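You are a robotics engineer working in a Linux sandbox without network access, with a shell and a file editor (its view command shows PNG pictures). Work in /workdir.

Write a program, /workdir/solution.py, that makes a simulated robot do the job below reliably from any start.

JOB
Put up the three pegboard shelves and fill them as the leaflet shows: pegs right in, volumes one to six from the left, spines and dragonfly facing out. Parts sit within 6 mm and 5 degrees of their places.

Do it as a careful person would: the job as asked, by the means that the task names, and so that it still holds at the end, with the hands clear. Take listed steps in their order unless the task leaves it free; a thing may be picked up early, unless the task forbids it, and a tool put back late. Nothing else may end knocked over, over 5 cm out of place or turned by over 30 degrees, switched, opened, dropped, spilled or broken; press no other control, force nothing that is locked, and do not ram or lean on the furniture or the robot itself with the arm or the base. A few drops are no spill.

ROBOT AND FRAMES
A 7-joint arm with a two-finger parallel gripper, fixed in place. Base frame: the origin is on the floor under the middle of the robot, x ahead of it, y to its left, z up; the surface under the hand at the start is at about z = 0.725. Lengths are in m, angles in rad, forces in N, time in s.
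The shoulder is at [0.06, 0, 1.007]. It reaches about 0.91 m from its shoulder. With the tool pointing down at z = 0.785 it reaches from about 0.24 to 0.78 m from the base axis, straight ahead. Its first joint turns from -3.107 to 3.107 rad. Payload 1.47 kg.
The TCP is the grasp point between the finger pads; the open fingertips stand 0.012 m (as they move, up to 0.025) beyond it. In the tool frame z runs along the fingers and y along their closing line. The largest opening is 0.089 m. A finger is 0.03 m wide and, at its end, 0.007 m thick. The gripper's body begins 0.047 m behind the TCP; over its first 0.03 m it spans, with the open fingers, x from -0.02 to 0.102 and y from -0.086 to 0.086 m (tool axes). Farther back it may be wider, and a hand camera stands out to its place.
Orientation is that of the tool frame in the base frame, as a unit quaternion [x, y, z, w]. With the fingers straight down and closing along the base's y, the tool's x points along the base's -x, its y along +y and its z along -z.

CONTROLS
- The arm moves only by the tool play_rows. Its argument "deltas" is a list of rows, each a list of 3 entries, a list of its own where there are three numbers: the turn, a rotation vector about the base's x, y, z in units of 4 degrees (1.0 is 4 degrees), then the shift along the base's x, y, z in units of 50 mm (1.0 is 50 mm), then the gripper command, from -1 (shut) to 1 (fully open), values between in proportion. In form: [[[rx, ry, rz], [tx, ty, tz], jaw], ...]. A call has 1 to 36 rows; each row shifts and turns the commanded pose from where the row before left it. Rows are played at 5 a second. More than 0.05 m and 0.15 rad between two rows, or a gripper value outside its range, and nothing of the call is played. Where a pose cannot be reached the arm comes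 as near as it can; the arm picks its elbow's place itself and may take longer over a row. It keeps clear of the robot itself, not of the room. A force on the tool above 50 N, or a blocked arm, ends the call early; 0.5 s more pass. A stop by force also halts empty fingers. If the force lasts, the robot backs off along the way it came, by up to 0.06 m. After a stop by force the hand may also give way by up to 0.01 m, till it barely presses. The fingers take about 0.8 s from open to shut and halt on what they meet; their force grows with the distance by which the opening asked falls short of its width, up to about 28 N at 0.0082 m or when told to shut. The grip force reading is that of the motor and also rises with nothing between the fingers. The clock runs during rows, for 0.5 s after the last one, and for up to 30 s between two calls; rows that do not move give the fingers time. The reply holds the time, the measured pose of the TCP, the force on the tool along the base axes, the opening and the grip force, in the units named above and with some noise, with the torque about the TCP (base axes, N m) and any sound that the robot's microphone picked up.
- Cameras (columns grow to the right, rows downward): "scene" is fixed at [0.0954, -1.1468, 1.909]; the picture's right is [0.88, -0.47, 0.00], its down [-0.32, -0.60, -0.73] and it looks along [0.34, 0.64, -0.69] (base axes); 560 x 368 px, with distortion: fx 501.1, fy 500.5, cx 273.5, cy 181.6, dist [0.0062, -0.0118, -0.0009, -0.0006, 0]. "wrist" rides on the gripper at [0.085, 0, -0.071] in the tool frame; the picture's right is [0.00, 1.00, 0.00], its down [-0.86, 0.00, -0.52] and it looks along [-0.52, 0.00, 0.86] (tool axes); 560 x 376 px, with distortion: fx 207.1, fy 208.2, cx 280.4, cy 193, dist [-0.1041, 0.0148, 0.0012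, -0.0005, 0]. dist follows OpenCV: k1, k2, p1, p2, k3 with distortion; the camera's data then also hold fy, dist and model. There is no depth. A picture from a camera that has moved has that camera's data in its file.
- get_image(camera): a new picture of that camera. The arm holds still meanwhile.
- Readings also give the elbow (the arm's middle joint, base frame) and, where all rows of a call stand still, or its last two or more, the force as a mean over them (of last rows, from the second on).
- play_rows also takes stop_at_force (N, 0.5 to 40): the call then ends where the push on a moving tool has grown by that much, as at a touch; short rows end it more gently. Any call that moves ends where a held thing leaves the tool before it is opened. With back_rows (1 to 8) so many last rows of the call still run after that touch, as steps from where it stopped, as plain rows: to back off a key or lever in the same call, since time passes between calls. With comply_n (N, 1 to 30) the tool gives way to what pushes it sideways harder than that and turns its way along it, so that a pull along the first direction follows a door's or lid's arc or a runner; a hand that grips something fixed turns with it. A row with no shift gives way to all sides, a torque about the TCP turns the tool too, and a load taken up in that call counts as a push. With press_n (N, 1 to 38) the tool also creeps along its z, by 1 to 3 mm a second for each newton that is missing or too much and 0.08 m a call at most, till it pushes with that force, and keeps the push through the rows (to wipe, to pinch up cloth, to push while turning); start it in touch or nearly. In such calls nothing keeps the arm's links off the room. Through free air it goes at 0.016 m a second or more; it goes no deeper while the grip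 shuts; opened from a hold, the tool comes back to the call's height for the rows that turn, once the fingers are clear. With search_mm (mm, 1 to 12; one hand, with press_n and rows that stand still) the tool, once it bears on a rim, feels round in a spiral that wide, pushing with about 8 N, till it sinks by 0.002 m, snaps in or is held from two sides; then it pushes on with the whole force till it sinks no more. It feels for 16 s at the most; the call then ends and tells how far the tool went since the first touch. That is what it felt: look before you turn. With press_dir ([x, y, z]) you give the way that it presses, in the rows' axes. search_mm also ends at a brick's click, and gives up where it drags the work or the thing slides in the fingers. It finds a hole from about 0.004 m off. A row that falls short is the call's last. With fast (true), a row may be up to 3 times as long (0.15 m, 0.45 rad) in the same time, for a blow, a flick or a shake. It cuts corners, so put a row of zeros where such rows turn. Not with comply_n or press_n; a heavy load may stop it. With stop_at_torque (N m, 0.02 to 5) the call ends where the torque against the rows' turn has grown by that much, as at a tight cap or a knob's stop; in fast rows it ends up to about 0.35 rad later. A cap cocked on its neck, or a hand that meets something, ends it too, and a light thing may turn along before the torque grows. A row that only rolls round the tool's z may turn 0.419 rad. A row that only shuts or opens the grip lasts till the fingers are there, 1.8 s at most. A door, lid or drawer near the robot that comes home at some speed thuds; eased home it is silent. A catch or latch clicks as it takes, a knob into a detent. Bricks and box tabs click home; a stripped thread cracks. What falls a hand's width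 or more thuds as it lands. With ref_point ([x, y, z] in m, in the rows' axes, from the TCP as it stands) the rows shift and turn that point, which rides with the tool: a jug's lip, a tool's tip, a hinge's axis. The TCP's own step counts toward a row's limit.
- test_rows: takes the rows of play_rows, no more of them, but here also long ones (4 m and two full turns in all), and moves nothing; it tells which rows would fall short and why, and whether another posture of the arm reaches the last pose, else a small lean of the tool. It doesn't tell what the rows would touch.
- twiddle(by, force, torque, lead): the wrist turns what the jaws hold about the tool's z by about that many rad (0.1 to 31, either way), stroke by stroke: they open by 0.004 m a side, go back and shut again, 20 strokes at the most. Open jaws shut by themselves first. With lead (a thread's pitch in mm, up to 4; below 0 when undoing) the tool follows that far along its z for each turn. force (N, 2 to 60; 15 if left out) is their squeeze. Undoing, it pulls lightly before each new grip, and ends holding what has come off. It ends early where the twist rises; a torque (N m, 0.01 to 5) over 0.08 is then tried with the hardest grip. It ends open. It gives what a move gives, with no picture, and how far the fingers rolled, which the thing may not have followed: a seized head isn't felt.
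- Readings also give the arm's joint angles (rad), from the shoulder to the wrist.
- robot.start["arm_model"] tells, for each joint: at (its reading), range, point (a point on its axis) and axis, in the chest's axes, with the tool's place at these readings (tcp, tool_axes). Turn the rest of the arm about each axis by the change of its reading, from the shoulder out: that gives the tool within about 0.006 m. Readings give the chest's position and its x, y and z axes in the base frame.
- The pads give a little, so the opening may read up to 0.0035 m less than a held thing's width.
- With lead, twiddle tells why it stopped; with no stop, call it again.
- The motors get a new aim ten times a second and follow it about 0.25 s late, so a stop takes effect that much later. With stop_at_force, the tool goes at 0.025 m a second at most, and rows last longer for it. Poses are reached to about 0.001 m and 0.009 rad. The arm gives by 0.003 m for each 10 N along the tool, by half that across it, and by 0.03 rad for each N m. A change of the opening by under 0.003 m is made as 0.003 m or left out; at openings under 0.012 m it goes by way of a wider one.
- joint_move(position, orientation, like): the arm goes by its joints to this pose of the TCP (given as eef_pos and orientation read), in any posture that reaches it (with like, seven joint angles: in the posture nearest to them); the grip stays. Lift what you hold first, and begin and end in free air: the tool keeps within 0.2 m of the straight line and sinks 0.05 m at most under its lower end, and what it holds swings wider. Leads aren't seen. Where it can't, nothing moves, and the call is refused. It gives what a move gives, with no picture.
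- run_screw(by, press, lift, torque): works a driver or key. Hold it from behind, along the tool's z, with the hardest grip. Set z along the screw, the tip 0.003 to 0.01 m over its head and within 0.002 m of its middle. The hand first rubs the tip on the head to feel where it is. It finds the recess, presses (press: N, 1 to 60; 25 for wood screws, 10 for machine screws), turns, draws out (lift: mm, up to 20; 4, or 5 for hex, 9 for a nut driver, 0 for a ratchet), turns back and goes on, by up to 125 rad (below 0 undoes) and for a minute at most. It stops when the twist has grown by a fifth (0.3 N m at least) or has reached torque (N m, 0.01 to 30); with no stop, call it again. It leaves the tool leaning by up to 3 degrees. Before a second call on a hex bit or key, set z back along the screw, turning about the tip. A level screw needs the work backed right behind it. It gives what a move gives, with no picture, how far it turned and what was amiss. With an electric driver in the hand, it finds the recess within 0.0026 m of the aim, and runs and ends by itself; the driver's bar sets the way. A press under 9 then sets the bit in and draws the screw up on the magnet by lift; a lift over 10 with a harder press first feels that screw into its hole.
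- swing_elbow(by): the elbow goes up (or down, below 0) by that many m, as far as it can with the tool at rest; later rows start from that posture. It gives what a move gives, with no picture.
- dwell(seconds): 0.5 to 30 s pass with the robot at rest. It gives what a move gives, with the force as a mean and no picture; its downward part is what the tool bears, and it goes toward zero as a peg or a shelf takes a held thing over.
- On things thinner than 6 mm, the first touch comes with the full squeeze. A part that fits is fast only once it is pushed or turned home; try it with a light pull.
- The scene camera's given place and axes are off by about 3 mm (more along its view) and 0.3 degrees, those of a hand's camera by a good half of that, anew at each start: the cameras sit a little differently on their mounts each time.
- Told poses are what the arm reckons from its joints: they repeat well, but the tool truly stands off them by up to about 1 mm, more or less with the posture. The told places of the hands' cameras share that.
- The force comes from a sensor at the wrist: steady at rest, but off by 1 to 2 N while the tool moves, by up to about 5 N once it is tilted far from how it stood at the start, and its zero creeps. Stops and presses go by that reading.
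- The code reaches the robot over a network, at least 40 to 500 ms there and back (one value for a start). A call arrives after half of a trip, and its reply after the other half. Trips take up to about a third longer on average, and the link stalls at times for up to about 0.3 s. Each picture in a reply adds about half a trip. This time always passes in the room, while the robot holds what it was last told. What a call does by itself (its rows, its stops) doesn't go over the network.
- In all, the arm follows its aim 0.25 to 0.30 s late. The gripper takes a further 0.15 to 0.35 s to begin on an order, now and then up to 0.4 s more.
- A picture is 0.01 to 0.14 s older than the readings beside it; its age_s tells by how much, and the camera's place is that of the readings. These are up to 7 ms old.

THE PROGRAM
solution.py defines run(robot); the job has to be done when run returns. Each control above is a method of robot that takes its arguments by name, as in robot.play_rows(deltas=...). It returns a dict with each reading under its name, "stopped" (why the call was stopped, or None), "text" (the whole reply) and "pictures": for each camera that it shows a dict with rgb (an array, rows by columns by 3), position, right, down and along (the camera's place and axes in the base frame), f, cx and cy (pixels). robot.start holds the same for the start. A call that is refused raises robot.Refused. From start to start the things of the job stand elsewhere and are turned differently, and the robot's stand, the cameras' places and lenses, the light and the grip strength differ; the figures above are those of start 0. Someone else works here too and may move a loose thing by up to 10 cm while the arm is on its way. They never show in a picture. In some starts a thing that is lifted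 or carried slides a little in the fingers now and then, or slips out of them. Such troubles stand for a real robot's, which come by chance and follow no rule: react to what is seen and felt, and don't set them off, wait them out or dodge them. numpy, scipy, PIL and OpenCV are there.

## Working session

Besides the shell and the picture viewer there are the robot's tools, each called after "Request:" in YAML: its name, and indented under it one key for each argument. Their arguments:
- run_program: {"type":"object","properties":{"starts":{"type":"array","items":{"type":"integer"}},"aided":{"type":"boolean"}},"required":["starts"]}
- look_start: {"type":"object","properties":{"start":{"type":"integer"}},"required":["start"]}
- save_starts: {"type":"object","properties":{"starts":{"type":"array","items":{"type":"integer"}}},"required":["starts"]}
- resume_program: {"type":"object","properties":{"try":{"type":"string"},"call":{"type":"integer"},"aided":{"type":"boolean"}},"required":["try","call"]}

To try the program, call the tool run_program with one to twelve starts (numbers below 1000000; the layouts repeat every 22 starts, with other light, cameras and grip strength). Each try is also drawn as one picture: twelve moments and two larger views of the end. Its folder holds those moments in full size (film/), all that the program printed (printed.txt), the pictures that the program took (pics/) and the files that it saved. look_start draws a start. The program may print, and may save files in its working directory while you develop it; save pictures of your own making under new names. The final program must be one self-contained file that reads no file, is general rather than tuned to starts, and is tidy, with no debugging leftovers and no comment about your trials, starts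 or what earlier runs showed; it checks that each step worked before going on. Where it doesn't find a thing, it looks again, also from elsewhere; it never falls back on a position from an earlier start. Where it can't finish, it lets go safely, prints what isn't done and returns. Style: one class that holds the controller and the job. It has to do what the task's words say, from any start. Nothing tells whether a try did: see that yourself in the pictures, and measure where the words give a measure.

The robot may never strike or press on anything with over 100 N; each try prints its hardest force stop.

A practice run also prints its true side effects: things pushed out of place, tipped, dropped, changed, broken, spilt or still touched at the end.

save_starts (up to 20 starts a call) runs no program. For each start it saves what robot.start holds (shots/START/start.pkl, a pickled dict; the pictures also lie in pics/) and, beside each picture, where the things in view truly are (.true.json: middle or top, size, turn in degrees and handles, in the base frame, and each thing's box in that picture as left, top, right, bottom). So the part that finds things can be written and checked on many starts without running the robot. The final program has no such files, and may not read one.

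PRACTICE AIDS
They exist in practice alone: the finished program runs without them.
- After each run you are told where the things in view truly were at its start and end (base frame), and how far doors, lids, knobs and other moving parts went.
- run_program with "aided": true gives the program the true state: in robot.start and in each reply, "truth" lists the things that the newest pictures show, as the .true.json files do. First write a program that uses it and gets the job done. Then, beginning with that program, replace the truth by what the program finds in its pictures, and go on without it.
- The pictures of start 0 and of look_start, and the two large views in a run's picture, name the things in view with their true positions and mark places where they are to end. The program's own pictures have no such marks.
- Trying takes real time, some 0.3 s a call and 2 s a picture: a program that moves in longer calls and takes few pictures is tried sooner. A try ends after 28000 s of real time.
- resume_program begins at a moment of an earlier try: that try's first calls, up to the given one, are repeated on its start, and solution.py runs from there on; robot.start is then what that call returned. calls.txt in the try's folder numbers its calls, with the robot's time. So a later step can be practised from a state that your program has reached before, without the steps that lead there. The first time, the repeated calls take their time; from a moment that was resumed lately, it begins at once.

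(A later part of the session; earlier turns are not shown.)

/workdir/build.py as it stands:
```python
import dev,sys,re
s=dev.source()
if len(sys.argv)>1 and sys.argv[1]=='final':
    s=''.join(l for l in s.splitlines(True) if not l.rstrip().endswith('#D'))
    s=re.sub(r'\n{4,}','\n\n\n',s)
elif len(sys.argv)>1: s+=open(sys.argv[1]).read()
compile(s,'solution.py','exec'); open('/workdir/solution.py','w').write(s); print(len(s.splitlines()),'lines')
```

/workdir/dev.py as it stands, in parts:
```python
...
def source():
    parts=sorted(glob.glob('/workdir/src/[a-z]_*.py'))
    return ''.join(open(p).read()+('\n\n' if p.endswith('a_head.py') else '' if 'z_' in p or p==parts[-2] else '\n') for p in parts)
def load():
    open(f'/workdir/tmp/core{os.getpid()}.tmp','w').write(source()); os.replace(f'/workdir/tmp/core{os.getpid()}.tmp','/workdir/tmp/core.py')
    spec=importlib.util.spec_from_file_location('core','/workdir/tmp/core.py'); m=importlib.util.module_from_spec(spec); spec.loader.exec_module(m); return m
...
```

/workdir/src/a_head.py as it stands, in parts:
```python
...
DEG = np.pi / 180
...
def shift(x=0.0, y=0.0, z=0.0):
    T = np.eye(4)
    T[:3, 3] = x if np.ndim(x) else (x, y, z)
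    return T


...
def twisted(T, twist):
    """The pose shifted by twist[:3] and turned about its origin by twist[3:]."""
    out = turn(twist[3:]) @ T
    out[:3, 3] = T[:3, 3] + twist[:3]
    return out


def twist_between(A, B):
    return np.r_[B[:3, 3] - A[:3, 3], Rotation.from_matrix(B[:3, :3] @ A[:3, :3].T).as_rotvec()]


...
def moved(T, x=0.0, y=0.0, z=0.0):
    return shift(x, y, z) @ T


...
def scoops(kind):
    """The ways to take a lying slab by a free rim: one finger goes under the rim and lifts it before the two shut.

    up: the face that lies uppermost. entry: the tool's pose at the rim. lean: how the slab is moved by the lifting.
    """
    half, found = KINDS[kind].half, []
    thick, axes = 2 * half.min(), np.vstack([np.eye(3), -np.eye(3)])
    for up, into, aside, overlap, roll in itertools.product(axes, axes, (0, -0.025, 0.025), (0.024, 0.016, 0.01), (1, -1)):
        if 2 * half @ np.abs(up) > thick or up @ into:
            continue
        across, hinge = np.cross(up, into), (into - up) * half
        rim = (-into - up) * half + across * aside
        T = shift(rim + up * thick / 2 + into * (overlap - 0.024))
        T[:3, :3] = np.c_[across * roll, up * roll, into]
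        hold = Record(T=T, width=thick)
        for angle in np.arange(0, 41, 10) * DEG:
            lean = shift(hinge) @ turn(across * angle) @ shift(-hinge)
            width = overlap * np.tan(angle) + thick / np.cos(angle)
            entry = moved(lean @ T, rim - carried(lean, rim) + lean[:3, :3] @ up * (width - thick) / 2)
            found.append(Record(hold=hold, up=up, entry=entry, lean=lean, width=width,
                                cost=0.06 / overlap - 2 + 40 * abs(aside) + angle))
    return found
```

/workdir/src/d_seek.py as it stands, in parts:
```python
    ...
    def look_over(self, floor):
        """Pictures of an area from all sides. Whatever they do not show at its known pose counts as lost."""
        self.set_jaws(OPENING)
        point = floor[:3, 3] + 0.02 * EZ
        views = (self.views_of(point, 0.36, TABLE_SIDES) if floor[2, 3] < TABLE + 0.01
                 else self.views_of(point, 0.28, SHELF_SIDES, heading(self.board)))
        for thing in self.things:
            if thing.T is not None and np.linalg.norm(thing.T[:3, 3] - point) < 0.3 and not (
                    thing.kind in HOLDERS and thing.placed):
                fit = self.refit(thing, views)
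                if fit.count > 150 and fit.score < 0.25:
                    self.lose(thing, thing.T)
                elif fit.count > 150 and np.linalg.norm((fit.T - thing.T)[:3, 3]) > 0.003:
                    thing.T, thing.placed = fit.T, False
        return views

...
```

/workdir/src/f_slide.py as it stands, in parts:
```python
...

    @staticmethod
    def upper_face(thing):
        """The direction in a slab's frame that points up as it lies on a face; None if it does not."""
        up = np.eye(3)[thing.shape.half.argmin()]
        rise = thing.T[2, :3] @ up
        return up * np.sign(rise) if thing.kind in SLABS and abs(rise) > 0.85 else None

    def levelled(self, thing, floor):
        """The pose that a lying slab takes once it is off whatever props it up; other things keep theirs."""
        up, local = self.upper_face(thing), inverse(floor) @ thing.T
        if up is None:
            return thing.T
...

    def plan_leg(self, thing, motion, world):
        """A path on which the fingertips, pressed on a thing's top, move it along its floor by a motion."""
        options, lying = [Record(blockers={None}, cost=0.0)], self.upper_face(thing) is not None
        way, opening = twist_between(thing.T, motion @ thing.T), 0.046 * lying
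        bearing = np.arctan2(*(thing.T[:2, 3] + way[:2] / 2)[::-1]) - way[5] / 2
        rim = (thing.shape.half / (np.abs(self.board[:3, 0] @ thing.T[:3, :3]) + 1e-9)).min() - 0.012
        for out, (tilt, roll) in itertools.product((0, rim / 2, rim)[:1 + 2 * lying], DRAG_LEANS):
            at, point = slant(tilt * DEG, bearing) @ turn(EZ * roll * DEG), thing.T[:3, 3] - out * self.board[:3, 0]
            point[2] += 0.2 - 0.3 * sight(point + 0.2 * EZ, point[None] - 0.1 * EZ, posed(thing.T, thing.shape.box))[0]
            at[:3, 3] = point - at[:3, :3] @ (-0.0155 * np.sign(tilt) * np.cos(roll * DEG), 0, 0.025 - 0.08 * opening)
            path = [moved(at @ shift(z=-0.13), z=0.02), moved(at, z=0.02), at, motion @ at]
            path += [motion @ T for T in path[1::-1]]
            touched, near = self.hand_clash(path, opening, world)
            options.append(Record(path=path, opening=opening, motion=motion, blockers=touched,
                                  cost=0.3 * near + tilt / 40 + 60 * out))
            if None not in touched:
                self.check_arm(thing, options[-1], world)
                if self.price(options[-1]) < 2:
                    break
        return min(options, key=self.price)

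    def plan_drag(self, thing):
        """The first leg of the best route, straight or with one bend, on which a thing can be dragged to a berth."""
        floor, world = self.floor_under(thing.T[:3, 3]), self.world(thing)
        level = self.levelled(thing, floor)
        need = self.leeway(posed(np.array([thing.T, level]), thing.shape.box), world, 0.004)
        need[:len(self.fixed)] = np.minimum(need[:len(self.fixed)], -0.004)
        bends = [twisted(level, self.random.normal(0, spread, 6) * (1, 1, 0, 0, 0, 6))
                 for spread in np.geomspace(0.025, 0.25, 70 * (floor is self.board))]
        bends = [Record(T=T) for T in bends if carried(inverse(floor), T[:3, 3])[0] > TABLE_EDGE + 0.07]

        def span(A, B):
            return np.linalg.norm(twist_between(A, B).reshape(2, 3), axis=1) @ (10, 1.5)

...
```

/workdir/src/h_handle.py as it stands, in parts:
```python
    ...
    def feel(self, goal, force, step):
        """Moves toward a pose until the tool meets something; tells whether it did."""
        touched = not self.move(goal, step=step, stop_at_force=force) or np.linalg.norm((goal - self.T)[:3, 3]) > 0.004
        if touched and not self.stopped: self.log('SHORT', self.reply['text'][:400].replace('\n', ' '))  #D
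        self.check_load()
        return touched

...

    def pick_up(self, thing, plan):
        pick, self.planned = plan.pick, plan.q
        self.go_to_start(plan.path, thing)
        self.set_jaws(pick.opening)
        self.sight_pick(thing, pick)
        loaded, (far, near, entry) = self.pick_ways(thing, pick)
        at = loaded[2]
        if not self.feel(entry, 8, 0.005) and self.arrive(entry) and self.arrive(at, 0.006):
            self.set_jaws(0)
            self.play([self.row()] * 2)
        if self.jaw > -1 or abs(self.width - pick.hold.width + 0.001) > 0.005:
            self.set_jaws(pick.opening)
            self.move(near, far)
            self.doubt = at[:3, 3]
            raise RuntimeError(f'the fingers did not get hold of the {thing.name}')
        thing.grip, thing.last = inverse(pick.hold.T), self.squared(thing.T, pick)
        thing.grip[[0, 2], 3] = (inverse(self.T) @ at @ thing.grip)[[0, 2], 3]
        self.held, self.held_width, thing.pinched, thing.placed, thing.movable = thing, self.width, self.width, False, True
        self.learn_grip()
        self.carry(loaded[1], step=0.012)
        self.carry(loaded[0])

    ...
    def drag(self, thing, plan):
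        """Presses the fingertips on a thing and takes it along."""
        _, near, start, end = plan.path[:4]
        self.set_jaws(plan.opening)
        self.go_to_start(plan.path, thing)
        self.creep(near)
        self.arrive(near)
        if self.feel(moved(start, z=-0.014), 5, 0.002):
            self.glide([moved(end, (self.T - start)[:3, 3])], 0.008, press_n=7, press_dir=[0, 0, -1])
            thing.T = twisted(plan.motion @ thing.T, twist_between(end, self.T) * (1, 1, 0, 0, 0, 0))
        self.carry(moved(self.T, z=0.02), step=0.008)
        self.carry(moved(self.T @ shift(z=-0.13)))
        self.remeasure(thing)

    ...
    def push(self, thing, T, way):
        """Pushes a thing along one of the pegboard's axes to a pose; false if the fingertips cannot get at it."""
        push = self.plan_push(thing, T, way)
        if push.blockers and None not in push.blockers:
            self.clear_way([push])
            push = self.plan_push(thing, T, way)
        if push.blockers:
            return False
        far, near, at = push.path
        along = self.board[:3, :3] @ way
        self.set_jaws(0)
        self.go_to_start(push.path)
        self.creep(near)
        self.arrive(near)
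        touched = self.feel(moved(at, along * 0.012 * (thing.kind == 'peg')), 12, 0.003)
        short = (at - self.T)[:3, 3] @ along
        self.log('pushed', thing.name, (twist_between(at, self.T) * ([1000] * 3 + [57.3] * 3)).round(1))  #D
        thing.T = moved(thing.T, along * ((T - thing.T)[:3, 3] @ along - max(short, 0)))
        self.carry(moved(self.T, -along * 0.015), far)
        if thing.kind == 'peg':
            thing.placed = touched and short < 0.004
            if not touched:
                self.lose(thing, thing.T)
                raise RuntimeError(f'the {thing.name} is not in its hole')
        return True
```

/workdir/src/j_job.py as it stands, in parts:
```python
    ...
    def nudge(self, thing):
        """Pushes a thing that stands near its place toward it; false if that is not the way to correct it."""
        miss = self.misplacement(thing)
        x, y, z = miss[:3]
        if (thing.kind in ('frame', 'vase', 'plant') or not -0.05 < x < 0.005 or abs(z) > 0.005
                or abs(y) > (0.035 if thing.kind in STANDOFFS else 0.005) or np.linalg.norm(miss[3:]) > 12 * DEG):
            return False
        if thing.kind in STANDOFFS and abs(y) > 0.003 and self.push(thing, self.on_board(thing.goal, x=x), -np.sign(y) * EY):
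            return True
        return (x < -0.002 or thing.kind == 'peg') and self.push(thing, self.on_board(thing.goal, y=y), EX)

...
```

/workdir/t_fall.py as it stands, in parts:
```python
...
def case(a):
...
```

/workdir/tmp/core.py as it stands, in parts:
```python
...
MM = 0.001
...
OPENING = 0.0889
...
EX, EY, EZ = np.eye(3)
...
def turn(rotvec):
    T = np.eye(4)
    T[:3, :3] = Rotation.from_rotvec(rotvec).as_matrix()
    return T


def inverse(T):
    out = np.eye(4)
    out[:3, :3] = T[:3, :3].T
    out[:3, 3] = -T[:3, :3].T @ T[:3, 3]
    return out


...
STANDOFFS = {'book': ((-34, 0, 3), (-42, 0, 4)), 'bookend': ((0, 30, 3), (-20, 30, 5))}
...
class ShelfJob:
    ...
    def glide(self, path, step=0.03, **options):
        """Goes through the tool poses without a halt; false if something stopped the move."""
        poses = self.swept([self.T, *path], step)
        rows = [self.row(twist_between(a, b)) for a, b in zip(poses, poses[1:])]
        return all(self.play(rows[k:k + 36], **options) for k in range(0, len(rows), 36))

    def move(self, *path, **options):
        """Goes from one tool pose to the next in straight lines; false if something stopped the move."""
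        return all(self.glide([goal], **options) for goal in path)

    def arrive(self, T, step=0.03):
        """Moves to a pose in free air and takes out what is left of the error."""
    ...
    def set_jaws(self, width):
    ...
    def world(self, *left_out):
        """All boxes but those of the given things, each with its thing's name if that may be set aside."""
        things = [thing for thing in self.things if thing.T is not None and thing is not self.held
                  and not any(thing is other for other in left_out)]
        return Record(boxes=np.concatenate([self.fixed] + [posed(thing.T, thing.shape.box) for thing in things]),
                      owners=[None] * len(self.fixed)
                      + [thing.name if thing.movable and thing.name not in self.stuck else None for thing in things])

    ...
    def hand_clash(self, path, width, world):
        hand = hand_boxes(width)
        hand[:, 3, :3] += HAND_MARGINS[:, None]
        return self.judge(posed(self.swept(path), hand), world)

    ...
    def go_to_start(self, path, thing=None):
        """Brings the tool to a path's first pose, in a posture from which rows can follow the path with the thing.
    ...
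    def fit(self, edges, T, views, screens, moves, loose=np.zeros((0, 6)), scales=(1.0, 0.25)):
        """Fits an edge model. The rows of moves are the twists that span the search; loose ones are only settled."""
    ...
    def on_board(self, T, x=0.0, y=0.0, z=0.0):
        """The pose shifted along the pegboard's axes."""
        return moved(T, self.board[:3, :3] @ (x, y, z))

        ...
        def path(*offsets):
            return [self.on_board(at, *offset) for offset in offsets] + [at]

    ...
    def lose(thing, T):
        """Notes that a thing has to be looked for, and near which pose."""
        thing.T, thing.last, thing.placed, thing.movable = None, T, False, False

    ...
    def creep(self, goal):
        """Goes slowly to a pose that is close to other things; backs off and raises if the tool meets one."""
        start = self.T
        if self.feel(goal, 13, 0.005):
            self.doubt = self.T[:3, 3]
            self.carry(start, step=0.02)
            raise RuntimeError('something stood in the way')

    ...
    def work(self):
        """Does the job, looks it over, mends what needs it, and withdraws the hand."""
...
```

```bash
cd /workdir && cp -r src old/src_v2d && python - <<'E'
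import re
def sub(f,a,b):
    s=open('src/'+f).read(); assert s.count(a)==1,(f,a,s.count(a)); open('src/'+f,'w').write(s.replace(a,b))
# wiggle
sub('f_slide.py','''    def plan_leg(self, thing, motion, world):''','''    @staticmethod
    def wiggled(start, goal):
        """The way of a drag. Friction turns a thing only while it slides, so a sharp turn is made in small loops."""
        way = twist_between(start, goal)
        loops = np.ceil(abs(way[5]) / (6 * DEG) - np.linalg.norm(way[:3]) / 0.04 - 0.5)
        phases = np.arange(1, 12 * loops) / 12
        radii = 0.01 * np.minimum(1, 2 * np.minimum(phases, loops - phases))
        return [moved(twisted(start, way * phase / loops), radius * np.cos(2 * np.pi * phase), radius * np.sin(2 * np.pi * phase))
                for phase, radius in zip(phases, radii)] + [goal]

    def plan_leg(self, thing, motion, world):''')
sub('f_slide.py','''            touched, near = self.hand_clash(path, opening, world)
            options.append(Record(path=path, opening=opening, motion=motion''','''            touched, near = self.hand_clash(path[:3] + self.wiggled(*path[2:4]) + path[4:], opening, world)
            options.append(Record(path=path, opening=opening, motion=motion''')
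sub('f_slide.py','thing.shape.box), world, 0.004)','thing.shape.box), world, 0.012)')
sub('h_handle.py','''self.glide([moved(end, (self.T - start)[:3, 3])], 0.008, press_n=7, press_dir=[0, 0, -1])''',
 '''self.glide(self.wiggled(self.T, moved(end, (self.T - start)[:3, 3])), 0.008, press_n=5, press_dir=[0, 0, -1])''')
# scoop
sub('a_head.py','(0.024, 0.016, 0.01), (1, -1))','(0.026, 0.019, 0.013), (1, -1))')
sub('a_head.py','''            width = overlap * np.tan(angle) + thick / np.cos(angle)''','''            width = (overlap - 0.003) * np.tan(angle) + thick / np.cos(angle)''')
sub('a_head.py','cost=0.06 / overlap - 2 + 40 * abs(aside) + angle))','cost=0.1 / overlap - 3.4 + 40 * abs(aside) + angle))')
sub('h_handle.py','''    def pick_up(self, thing, plan):''','''    def scoop(self, pick, entry, at):
        """Brings the lower finger up against a slab's rim and lifts that in an arc; false if it was stopped."""
        under = entry @ shift(y=np.sign(entry[2, 1]) * (pick.opening - pick.width) / 2)
        chord = (at - under)[:3, 3]
        arc = [under, moved(under, chord / 2 - entry[:3, 2] * (chord @ chord))]
        return self.glide(arc * bool(np.linalg.norm((at - entry)[:3, 3]) > 0.005) + [at], 0.005)

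    def pick_up(self, thing, plan):''')
sub('h_handle.py','''        if not self.feel(entry, 8, 0.005) and self.arrive(entry) and self.arrive(at, 0.006):''',
'''        if not self.feel(entry, 8, 0.005) and self.arrive(entry) and self.scoop(pick, entry, at):''')
E
grep -n "def look_from" -A28 src/*.py | cut -d- -f3-; cat src/e_survey.py
```

```text
src/e_survey.py:3:    def look_from(self, eye, tilt, yaw=0.0, roll=0.0):
        """Takes a picture with the camera at a place; None if the arm cannot get there."""
        T = slant(tilt * DEG, yaw * DEG) @ turn(EZ * roll * DEG)
        T[:3, 3] = eye - T[:3, :3] @ CAMERA
        if self.judge(posed(T, self.airborne()), self.world(), 0.015)[0]:
            return None
        try:
            self.go_to_start([T])
        except RuntimeError:
            return None
        return self.look()

    def locate_pegboard(self):
        """Finds the pegboard, which also places the furniture round it."""
        for y in (0.0, -0.12, 0.1):
            view = self.look_from(np.array([0.5, y, 1.2]), 60)
            guess = view and self.find_pegboard(view)
            if guess is not None:
                break
        else:
            raise RuntimeError('the pegboard was not found')
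        self.fixed = np.concatenate([self.fixed, posed(guess, np.concatenate([FURNITURE, CLUTTER]))])
        views = [view] + [self.look_from(carried(guess, np.array(eye) * MM), *angles) for eye, angles in (
            ((-230, 120, 370), (50, 10, -80)), ((-170, 0, 300), (85, 0, 0)), ((-230, -120, 370), (50, -10, 80)))]
        return guess, [view for view in views if view]

    def survey(self):
        """Finds the pegboard and all parts from a sweep over the table."""
        guess, views = self.locate_pegboard()
    # ------------------------------------------------------------------ survey

    def look_from(self, eye, tilt, yaw=0.0, roll=0.0):
        """Takes a picture with the camera at a place; None if the arm cannot get there."""
        T = slant(tilt * DEG, yaw * DEG) @ turn(EZ * roll * DEG)
        T[:3, 3] = eye - T[:3, :3] @ CAMERA
        if self.judge(posed(T, self.airborne()), self.world(), 0.015)[0]:
            return None
        try:
            self.go_to_start([T])
        except RuntimeError:
            return None
        return self.look()

    def locate_pegboard(self):
        """Finds the pegboard, which also places the furniture round it."""
        for y in (0.0, -0.12, 0.1):
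            view = self.look_from(np.array([0.5, y, 1.2]), 60)
            guess = view and self.find_pegboard(view)
            if guess is not None:
                break
        else:
            raise RuntimeError('the pegboard was not found')
        self.fixed = np.concatenate([self.fixed, posed(guess, np.concatenate([FURNITURE, CLUTTER]))])
        views = [view] + [self.look_from(carried(guess, np.array(eye) * MM), *angles) for eye, angles in (
            ((-230, 120, 370), (50, 10, -80)), ((-170, 0, 300), (85, 0, 0)), ((-230, -120, 370), (50, -10, 80)))]
        return guess, [view for view in views if view]

    def survey(self):
        """Finds the pegboard and all parts from a sweep over the table."""
        guess, views = self.locate_pegboard()
        sweep = [(x, y) for k, y in enumerate((-380, -170, 40, 210, 350)) for x in (-450, -290, -110)[::(-1) ** k]]
        views += filter(None, [self.look_from(carried(guess, np.array([x, y, 385]) * MM), 22 + (x > -200) * 6)
                               for x, y in sweep])
        self.board = self.calibrate(guess, views)
        self.board[2, 3] = TABLE
        self.fixed = np.concatenate([posed(self.board, TABLE_TOP), OWN_BASE, posed(self.board, FURNITURE)])
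        self.log('pegboard', self.board[:3, 3].round(4), heading(self.board), twist_between(np.eye(4), self.mount).round(4), self.cast)  #D
        self.things = [self.new_thing(*step) for step in LEAFLET]
        self.find_all(views)

    def new_thing(self, name, kind, place, yaw):
        """A part not yet found. The pegs have play in their holes, so all that they carry sags a little."""
        goal = shift(np.array(place) * MM)
        if kind != 'peg':
            goal = moved(goal, z=goal[0, 3] * SAG - 0.0007) @ turn(-EY * SAG)
        return Record(name=name, kind=kind, shape=KINDS[kind], T=None, placed=False, movable=False, unsure=False,
                      tries=0, setbacks=0, last=shift(0.5), goal=self.board @ goal @ turn(EZ * yaw * DEG))

    def screens(self, *left_out):
        """Everything that hides or confuses a part on the table."""
        return np.concatenate([self.world(*left_out).boxes[1:], posed(self.board, NOT_TABLE)])

    def table_area(self):
        return (self.board[0, 3] - 0.6, self.board[1, 3] - 0.56), (self.board[0, 3] + 0.11, self.board[1, 3] + 0.49)

    def best_fits(self, kind, count, views, area, screens, spots=12):
        """Up to count good candidates that stand in nothing else."""
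        found, solid = [], screens[screens[:, 3, :3].min(1) > 0.0045]
        for fit in self.search(kind, views, area, screens, spots):
            box = posed(fit.T, KINDS[kind].box)
            if len(found) < count and fit.merit > 0.34 and box_gaps(box, solid).min() > -0.012:
                found.append(fit)
                solid = np.concatenate([solid, box])
        return found

    def find_all(self, views):
        for kind in ('book', 'long board', 'short board', 'peg', 'vase', 'plant', 'bookend', 'frame'):
            things = [thing for thing in self.things if thing.kind == kind]
            fits = self.best_fits(kind, len(things), views, self.table_area(), self.screens())
            if kind == 'book':
                things = self.tell_volumes(things, fits)
            elif kind == 'bookend':
                fits.sort(key=lambda fit: -fit.T[0, 0])
            else:
                fits.sort(key=lambda fit: -fit.T[1, 3])
            for thing, fit in zip(things, fits):
                thing.T, thing.movable = fit.T, kind not in ('peg', 'long board', 'short board')
                self.log('found', thing.name, fit.T[:3, 3].round(4), round(heading(fit.T) / DEG, 1), round(fit.merit, 2))  #D
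        for thing in self.things:
            if thing.T is not None and not thing.movable:
                self.fixed = np.concatenate([self.fixed, posed(thing.T, HOLDERS[thing.kind])])

    def tell_volumes(self, books, fits):
        """The volumes that the fits show, told apart by their covers; also turns each fit spine to the front."""
        costs = np.zeros((len(fits), len(books)))
        for row, fit in zip(costs, fits):
            others = np.concatenate([self.screens()] + [posed(other.T, KINDS['book'].box)
                                                        for other in fits if other is not fit])
            if fit.T[0, 0] < 0:
                fit.T = fit.T @ turn(EZ * np.pi)
            looks = self.looks_of('book', fit.T, fit.views, others)
            if looks['spine'].mean() > looks['pages'].mean() + 0.5 and np.std(looks['pages'] - looks['body']) > 0.12:
                fit.T = fit.T @ turn(EZ * np.pi)
            sides = [looks[side] for side in ('left', 'right') if not np.isnan(looks[side][0])] or [looks['spine']]
            miss = np.nan_to_num(np.mean(sides, axis=0) - looks['body']) - (list(COVERS.values()) - np.log([235, 230, 215]))
            row[:] = np.std(miss, axis=1) + 0.1 * np.abs(miss.mean(1) + 0.3)
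            self.log('cover', fit.T[:2, 3].round(3), (np.mean(sides, axis=0) - looks['body']).round(2), row.round(2))  #D
        return [books[k] for k in linear_sum_assignment(costs)[1]]
```

```bash
cd /workdir && python - <<'E'
def sub(f,a,b):
    s=open('src/'+f).read(); assert s.count(a)==1,(f,a,s.count(a)); open('src/'+f,'w').write(s.replace(a,b))
sub('h_handle.py','''    def scoop(self, pick, entry, at):
        """Brings the lower finger up against a slab's rim and lifts that in an arc; false if it was stopped."""''','''    def scoop(self, thing, pick, entry, at):
        """Brings the lower finger up to a slab's rim and lifts that in an arc, if the pick asks for it."""''')
sub('h_handle.py','''        arc = [under, moved(under, chord / 2 - entry[:3, 2] * (chord @ chord))]
        return self.glide(arc * bool(np.linalg.norm((at - entry)[:3, 3]) > 0.005) + [at], 0.005)
''','''        bulge = entry[:3, 2] * (chord @ chord) / (16 * thing.shape.half.max())
        return np.allclose(entry, at, atol=0.002) or self.glide([under, moved(under, chord / 2 - bulge), at], 0.005)
''')
sub('h_handle.py','self.scoop(pick, entry, at)','self.scoop(thing, pick, entry, at)')
sub('d_seek.py','''np.linalg.norm((fit.T - thing.T)[:3, 3]) > 0.003:
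                    thing.T, thing.placed''','''np.linalg.norm((fit.T - thing.T)[:3, 3]) > (0.007 if thing.placed else 0.003):
                    thing.T, thing.placed''')
sub('j_job.py','''        if thing.kind in STANDOFFS and abs(y) > 0.003 and self.push(thing, self.on_board(thing.goal, x=x), -np.sign(y) * EY):
            return True
''','''        if (thing.kind in STANDOFFS and abs(y) > (0.003 if x > -0.004 else 0.0045)
                and self.push(thing, self.on_board(thing.goal, x=x), -np.sign(y) * EY)):
            return True
''')
sub('h_handle.py','''        touched = self.feel(moved(at, along * 0.012 * (thing.kind == 'peg')), 12, 0.003)''',
'''        beyond = 0.012 if thing.kind == 'peg' else 0.0015 * (abs((T - thing.T)[:3, 3] @ along) < 0.006)
        touched = self.feel(moved(at, along * beyond), 12, 0.003)''')
E
cat t_fall.sh; sed -n 1,200p t_fall.py | head -80
```

```text
#!/bin/bash
export OMP_NUM_THREADS=1 OPENBLAS_NUM_THREADS=1
printf "%s\n" "$@" | xargs -P2 -I{} sh -c 'timeout 270 python -u t_fall.py {} > tmp/fall{}.txt 2>&1'
for n in "$@"; do sed -E 's/-?0\.0\b/0/g; s/\.0\b//g; s/, / /g; s/set\(\)/-/; s/straight //; s/volume /v/g; s/0\./\./g' tmp/fall$n.txt | cut -c1-150 | head -${L:-14}; done
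"""mock recovery from the poses in which things were found after drops; 'N' = case, 'N:x,y,yaw' = that book flat at mm/deg"""
from t_plan import *
import copy
S=pickle.load(open('tmp/seeks.pkl','rb')); P=pickle.load(open('tmp/polished.pkl','rb'))
class K(J):
    def remeasure(s,th):
        up=s.upper_face(th)
        if up is None: return
        floor=s.floor_under(th.T[:3,3]); L=C.shift(*th.T[:2,3],floor[2,3]+th.shape.half.min())@C.attitude(-th.T[:3,:3]@up); L[:3,:3]=L[:3,:3]@th.T[:3,:3]
        if C.box_gaps(C.posed(L,th.shape.box),s.world(th).boxes[1:]).min()>-0.002: th.T=L
    def log(s,*w):
        if w[0]=='plan': print(' ',round(time.process_time()-s.t0),w[1],*(w[2] or ['None']))
        elif w[0] in('TROUBLE','loose','route'): print(' ',round(time.process_time()-s.t0),*w)
def case(a):
    n=int(a.split(':')[0]); c=S[n]; st=copy.deepcopy(c['state'])
    r=Mock(pickle.load(open(f"shots/{int(c['run'].split('start')[1])%22}/start.pkl",'rb'))); j=K(r)
    for k in ('T','q','board','fixed','things'): setattr(j,k,st[k])
    j.fixed[0]=C.posed(j.board,C.TABLE_TOP)[0]
    r.bind(j); j.t0=time.process_time()
    for t in j.things: t.shape=C.KINDS[t.kind]; t.unsure=False; t.setbacks=0
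    th=j.named(c['name']); th.T=P.get(n); th.movable=th.unsure=True
    if ':' in a:
        v=list(map(float,a.split(':')[1].split(','))); x,y,yaw=v[:3]
        down=C.STANCES[th.kind][int(v[3])] if len(v)>3 else C.EY
        A=C.attitude(down); z=-j.foot(th,A)[2]+(v[4]/1000 if len(v)>4 else 0)
        th.T=j.board@C.shift(x/1000,y/1000,z)@C.turn(C.EZ*yaw*C.DEG)@A
    return j,th
if __name__=='__main__':
  for a in sys.argv[1:]:
    j,th=case(a); print('==',a,th.name,(C.carried(C.inverse(j.board),th.T[:3,3])*1000).round(),th.T[2,:3].round(2))
    try:
        for k in range(7):
            if not th.placed: j.advance(th)
        print('OK' if th.placed else 'FAILED',round(j.robot.t),round(time.process_time()-j.t0))
    except RuntimeError as e: print('FAILED',e,round(time.process_time()-j.t0))
```

```bash
cd /workdir && python - <<'E'
import pickle
S=pickle.load(open('tmp/seeks.pkl','rb'))
print([(i,c['name'],c['run'][-7:]) for i,c in enumerate(S)])
E
time L=12 timeout 560 ./t_fall.sh 3:-150,-7,30 3:-130,10,60 3:-440,-400,0 3:-90,20,45
```

```text
[(0, 'volume 3', '_start0'), (1, 'peg 6', '_start0'), (2, 'peg 1', '_start1'), (3, 'peg 2', '_start1'), (4, 'peg 3', '_start1'), (5, 'peg 4', '_start1'), (6, 'peg 5', '_start1'), (7, 'peg 6', '_start1'), (8, 'long board', '_start1'), (9, 'left board', '_start1'), (10, 'right board', '_start1'), (11, 'left bookend', '_start1'), (12, 'volume 1', '_start1'), (13, 'volume 3', '_start1'), (14, 'volume 4', '_start1'), (15, 'volume 5', '_start1'), (16, 'volume 6', '_start1'), (17, 'right bookend', '_start1'), (18, 'plant', '_start1'), (19, 'frame', '_start1'), (20, 'vase', '_start1'), (21, 'volume 1', '_start4'), (22, 'volume 5', '_start4'), (23, 'left bookend', '_start4'), (24, 'volume 2', '_start4'), (25, 'volume 3', '_start4'),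 (26, 'volume 4', '_start4'), (27, 'volume 6', '_start4'), (28, 'right bookend', '_start4'), (29, 'plant', '_start4'), (30, 'frame', '_start4'), (31, 'vase', '_start4'), (32, 'frame', '_start5'), (33, 'peg 1', '_start5'), (34, 'peg 2', '_start5'), (35, 'peg 3', '_start5'), (36, 'peg 4', '_start5'), (37, 'peg 5', '_start5'), (38, 'peg 6', '_start5'), (39, 'long board', '_start5'), (40, 'frame', 'start15'), (41, 'volume 6', '_start2'), (42, 'left board', '_start2'), (43, 'volume 6', 'start21'), (44, 'right bookend', 'start21'), (45, 'plant', '_start2'), (46, 'volume 4', '_start2'), (47, 'right bookend', '_start2'), (48, 'frame', '_start2'), (49, 'vase', '_start6'), (50, 'plant', '_start9'), (51, 'left bookend', '_start9'), (52, 'volume 3', '_start9'), (53, 'frame', '_start9')]
== 3:-150,-7,30 peg 2 [-15.   -7.    9.] [ . -1.  .]
  0 peg 2 None
  0 loose peg 2 False None
FAILED there is no way to take the peg 2 to its place 0
== 3:-130,10,60 peg 2 [-13.   1.    9.] [ . -1.  .]
  0 peg 2 None
  0 loose peg 2 False None
FAILED there is no way to take the peg 2 to its place 0
== 3:-440,-400,0 peg 2 [-44. -40.    9.] [ . -1.  .]
  0 peg 2 None
  1 loose peg 2 False None
FAILED there is no way to take the peg 2 to its place 1
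== 3:-90,20,45 peg 2 [-9.  2.   9.] [ . -1.  .]
  0 peg 2 None
  0 loose peg 2 False None
FAILED there is no way to take the peg 2 to its place 0
real	0m2.713s
user	0m4.318s
sys	0m0.300s
```

```bash
cd /workdir && sed -i 's/; s\/0\\.\/\\.\/g//' t_fall.sh && cat t_fall.sh | tail -1 && time L=14 timeout 560 ./t_fall.sh 52:-150,-7,30 52:-130,10,60 41:-440,-400,0 41:-90,20,45
```

```text
for n in "$@"; do sed -E 's/-?0\.0\b/0/g; s/\.0\b//g; s/, / /g; s/set\(\)/-/; s/straight //; s/volume /v/g' tmp/fall$n.txt | cut -c1-150 | head -${L:-14}; done
== 52:-150,-7,30 v3 [-150.   -7.   11.] [ 0. -1.  0.]
  1 v3 None
  1 route 9 [[-0.15 -0.007] [-0.162 -0.023] [-0.162 -0.023]] plan_tip -
  2 loose v3 False (- np.float64(1.3))
  2 v3 None
  2 loose v3 True (- np.float64(4.1))
  3 v3 - 1.9 [0.374 -0.511] aside [0 0 0] [0 0 1] 0.016 [0 0 29] [0 -0.01 -1]
  4 v3 - 5.2 [0.727 0.061]  [0 0 0] [0 0 1] 0.016 [-37 0 34] [0.16 -0.26 -0.95]
OK 119 6
== 52:-130,10,60 v3 [-130.   10.   11.] [ 0. -1.  0.]
  1 v3 None
  2 route 10.9 [[-0.13 0.01] [-0.162 -0.023] [-0.162 -0.023]] plan_tip -
  5 loose v3 False (- np.float64(2.1))
  5 v3 None
  5 loose v3 True (- np.float64(4))
  6 v3 - 1.9 [0.374 -0.511] aside [0 0 0] [0 0 1] 0.016 [0 0 29] [0 -0.01 -1]
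  7 v3 - 5.1 [0.727 0.061]  [0 0 0] [0 0 1] 0.016 [-37 0 34] [0.16 -0.26 -0.95]
OK 143 9
== 41:-440,-400,0 v6 [-440. -400.   11.] [ 0. -1.  0.]
  1 v6 None
  1 route 6.4 [[-0.44 -0.4] [-0.589 -0.38] [-0.589 -0.38]] plan_take -
  2 route 6.1 [[-0.44 -0.4] [-0.512 -0.387] [-0.589 -0.38]] plan_take -
  2 loose v6 False (- np.float64(0.4))
  3 v6 None
  3 route 3.8 [[-0.512 -0.387] [-0.589 -0.38] [-0.589 -0.38]] plan_take -
  3 loose v6 False (- np.float64(0))
  4 v6 - 3.2 [0.495 -0.421] aside [30 0 0] [0 0 1] 0.033 [-25 0 63] [0.84 -0.21 -0.5]
  5 v6 - 2.1 [0.762 -0.009]  [0 0 0] [0 0 1] 0.016 [-40 0 34] [0.36 -0.35 -0.87]
OK 112 6
== 41:-90,20,45 v6 [-90.  20.  11.] [ 0. -1.  0.]
  1 v6 None
  1 loose v6 False None
FAILED there is no way to take the v6 to its place 1
real	0m12.720s
user	0m23.669s
sys	0m0.339s
```

```bash
cd /workdir && cat > t_leg.py <<'E'
from t_fall import *
for a in sys.argv[1:]:
    j,th=case(a); w=j.world(th)
    for dx in (-0.02,-0.045):
        leg=j.plan_leg(th,C.shift(dx),w); print(a,dx,leg.blockers,round(leg.cost,1),getattr(leg,'path',[np.eye(4)]*3)[2][:3,2].round(2))
E
timeout 300 python t_leg.py 41:-90,20,45 52:-90,20,45 41:-90,0,0 41:-70,0,0 41:-70,0,90 41:-90,0,90 41:-80,0,20 2>&1 | tail -20
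```

```text
41:-90,20,45 -0.02 {'plant'} 1.3 [ 0.34  0.03 -0.94]
41:-90,20,45 -0.045 {'plant'} 1.4 [ 0.34  0.03 -0.94]
52:-90,20,45 -0.02 set() 3.5 [ 0.82  0.08 -0.57]
52:-90,20,45 -0.045 set() 3.5 [ 0.82  0.08 -0.57]
41:-90,0,0 -0.02 {'plant'} 1.3 [ 0.34  0.02 -0.94]
41:-90,0,0 -0.045 {'plant'} 1.4 [ 0.34  0.02 -0.94]
41:-70,0,0 -0.02 {'plant'} 1.3 [ 0.34  0.02 -0.94]
41:-70,0,0 -0.045 {'plant'} 1.5 [ 0.34  0.02 -0.94]
41:-70,0,90 -0.02 {'plant'} 1.3 [ 0.34  0.02 -0.94]
41:-70,0,90 -0.045 {'plant'} 1.4 [ 0.34  0.02 -0.94]
41:-90,0,90 -0.02 set() 4.1 [ 0.  0. -1.]
41:-90,0,90 -0.045 {'plant'} 1.4 [ 0.34  0.02 -0.94]
41:-80,0,20 -0.02 {'plant'} 1.3 [ 0.34  0.02 -0.94]
41:-80,0,20 -0.045 {'plant'} 1.4 [ 0.34  0.02 -0.94]
```

```bash
cd /workdir && L=9 timeout 560 ./t_fall.sh 52:-90,20,45 52:-90,0,0 52:-70,0,0 52:-75,0,90 52:-80,5,20 52:-100,-10,120 | grep -v -E "v3 None|aside" | cut -c1-110
```

```text
== 52:-90,20,45 v3 [-90.  20.  11.] [ 0. -1.  0.]
  2 route 12.6 [[-0.09 0.02] [-0.162 -0.023] [-0.162 -0.023]] plan_tip -
  4 loose v3 False (- np.float64(3.9))
  5 route 8.1 [[-0.148 -0.015] [-0.162 -0.023] [-0.162 -0.023]] plan_tip -
  5 loose v3 False (- np.float64(0.9))
  6 loose v3 True (- np.float64(3.5))
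== 52:-90,0,0 v3 [-90.   0.  11.] [ 0. -1.  0.]
  1 route 10.9 [[-0.09 0] [-0.162 -0.023] [-0.162 -0.023]] plan_tip -
  4 loose v3 False (- np.float64(3.4))
  5 loose v3 True (- np.float64(3.5))
  7 v3 - 5.2 [0.727 0.061]  [0 0 0] [0 0 1] 0.016 [-37 0 34] [0.16 -0.26 -0.95]
OK 114 8
== 52:-70,0,0 v3 [-70.   0.  11.] [ 0. -1.  0.]
  5 loose v3 False None
FAILED there is no way to take the v3 to its place 5
== 52:-75,0,90 v3 [-75.   0.  11.] [ 0. -1.  0.]
  2 route 16 [[-0.075 0] [-0.162 0.023] [-0.162 0.023]] plan_tip -
  5 loose v3 False (- np.float64(5.7))
  6 route 9.3 [[-0.144 0.018] [-0.162 0.023] [-0.162 0.023]] plan_tip -
  7 loose v3 False (- np.float64(1.5))
  7 loose v3 True (- np.float64(3.9))
== 52:-80,5,20 v3 [-80.   5.  11.] [ 0. -1.  0.]
  1 route 12.5 [[-0.08 0.005] [-0.162 -0.023] [-0.162 -0.023]] plan_tip -
  3 loose v3 False (- np.float64(4.3))
  4 loose v3 True (- np.float64(3.3))
  6 v3 - 5.1 [0.727 0.061]  [0 0 0] [0 0 1] 0.016 [-37 0 34] [0.16 -0.26 -0.95]
OK 120 7
== 52:-100,-10,120 v3 [-100.  -10.   11.] [ 0. -1.  0.]
  2 route 13.5 [[-0.1 -0.01] [-0.162 0.023] [-0.162 0.023]] plan_tip -
  6 loose v3 False (- np.float64(4.1))
  7 route 8.4 [[-0.153 0.018] [-0.162 0.023] [-0.162 0.023]] plan_tip -
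  7 loose v3 False (- np.float64(0.9))
  8 loose v3 True (- np.float64(4.1))
```

```bash
cd /workdir && cat > x_flat.py <<'E'


SCENES = {'volume 1': (-150, 45, 1, 25, 35), 'volume 2': (-165, -40, -1, 25, -20), 'volume 3': (-420, -350, 1, 25, 0),
          'volume 4': (-265, 60, 1, 25, 0), 'frame': (-175, 0, 1, 40, 0), 'vase': (-400, 0, 1, 50, 0), 'plant': (-400, -100, 1, 70, 0)}


class Dropper(ShelfJob):
    def put_down(self, thing, place, targets):
        scene = None if place.spare else self.scenes.pop(thing.name, None)
        if scene is None:
            return super().put_down(thing, place, targets)
        x, y, side, angle, yaw = scene
        T = (self.board @ shift(x * MM, y * MM, thing.shape.half[2] + 0.035) @ turn(EZ * yaw * DEG)
             @ turn((EX * side if thing.kind != 'frame' else EY) * angle * DEG))
        at = T @ inverse(thing.grip)
        far = self.on_board(at, -0.05, 0, 0.12)
        self.go_to_start([far, at])
        self.creep(at)
        self.set_jaws(OPENING)
        self.held = None
        self.lose(thing, self.T @ thing.grip)
        self.move(far)
        raise RuntimeError('dropped ' + thing.name)


def run(robot):
    np.set_printoptions(suppress=True, linewidth=200)
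    job = Dropper(robot)
    job.scenes = SCENES if abs(robot.start['eef_pos'][0] - 0.391) + abs(robot.start['eef_pos'][2] - 1.1621) < 0.001 else {}
    job.work()
E
python build.py x_flat.py; cat src/z_tail.py
```

```text
2656 lines


def run(robot):
    np.set_printoptions(suppress=True, linewidth=200)  #D
    ShelfJob(robot).work()
```

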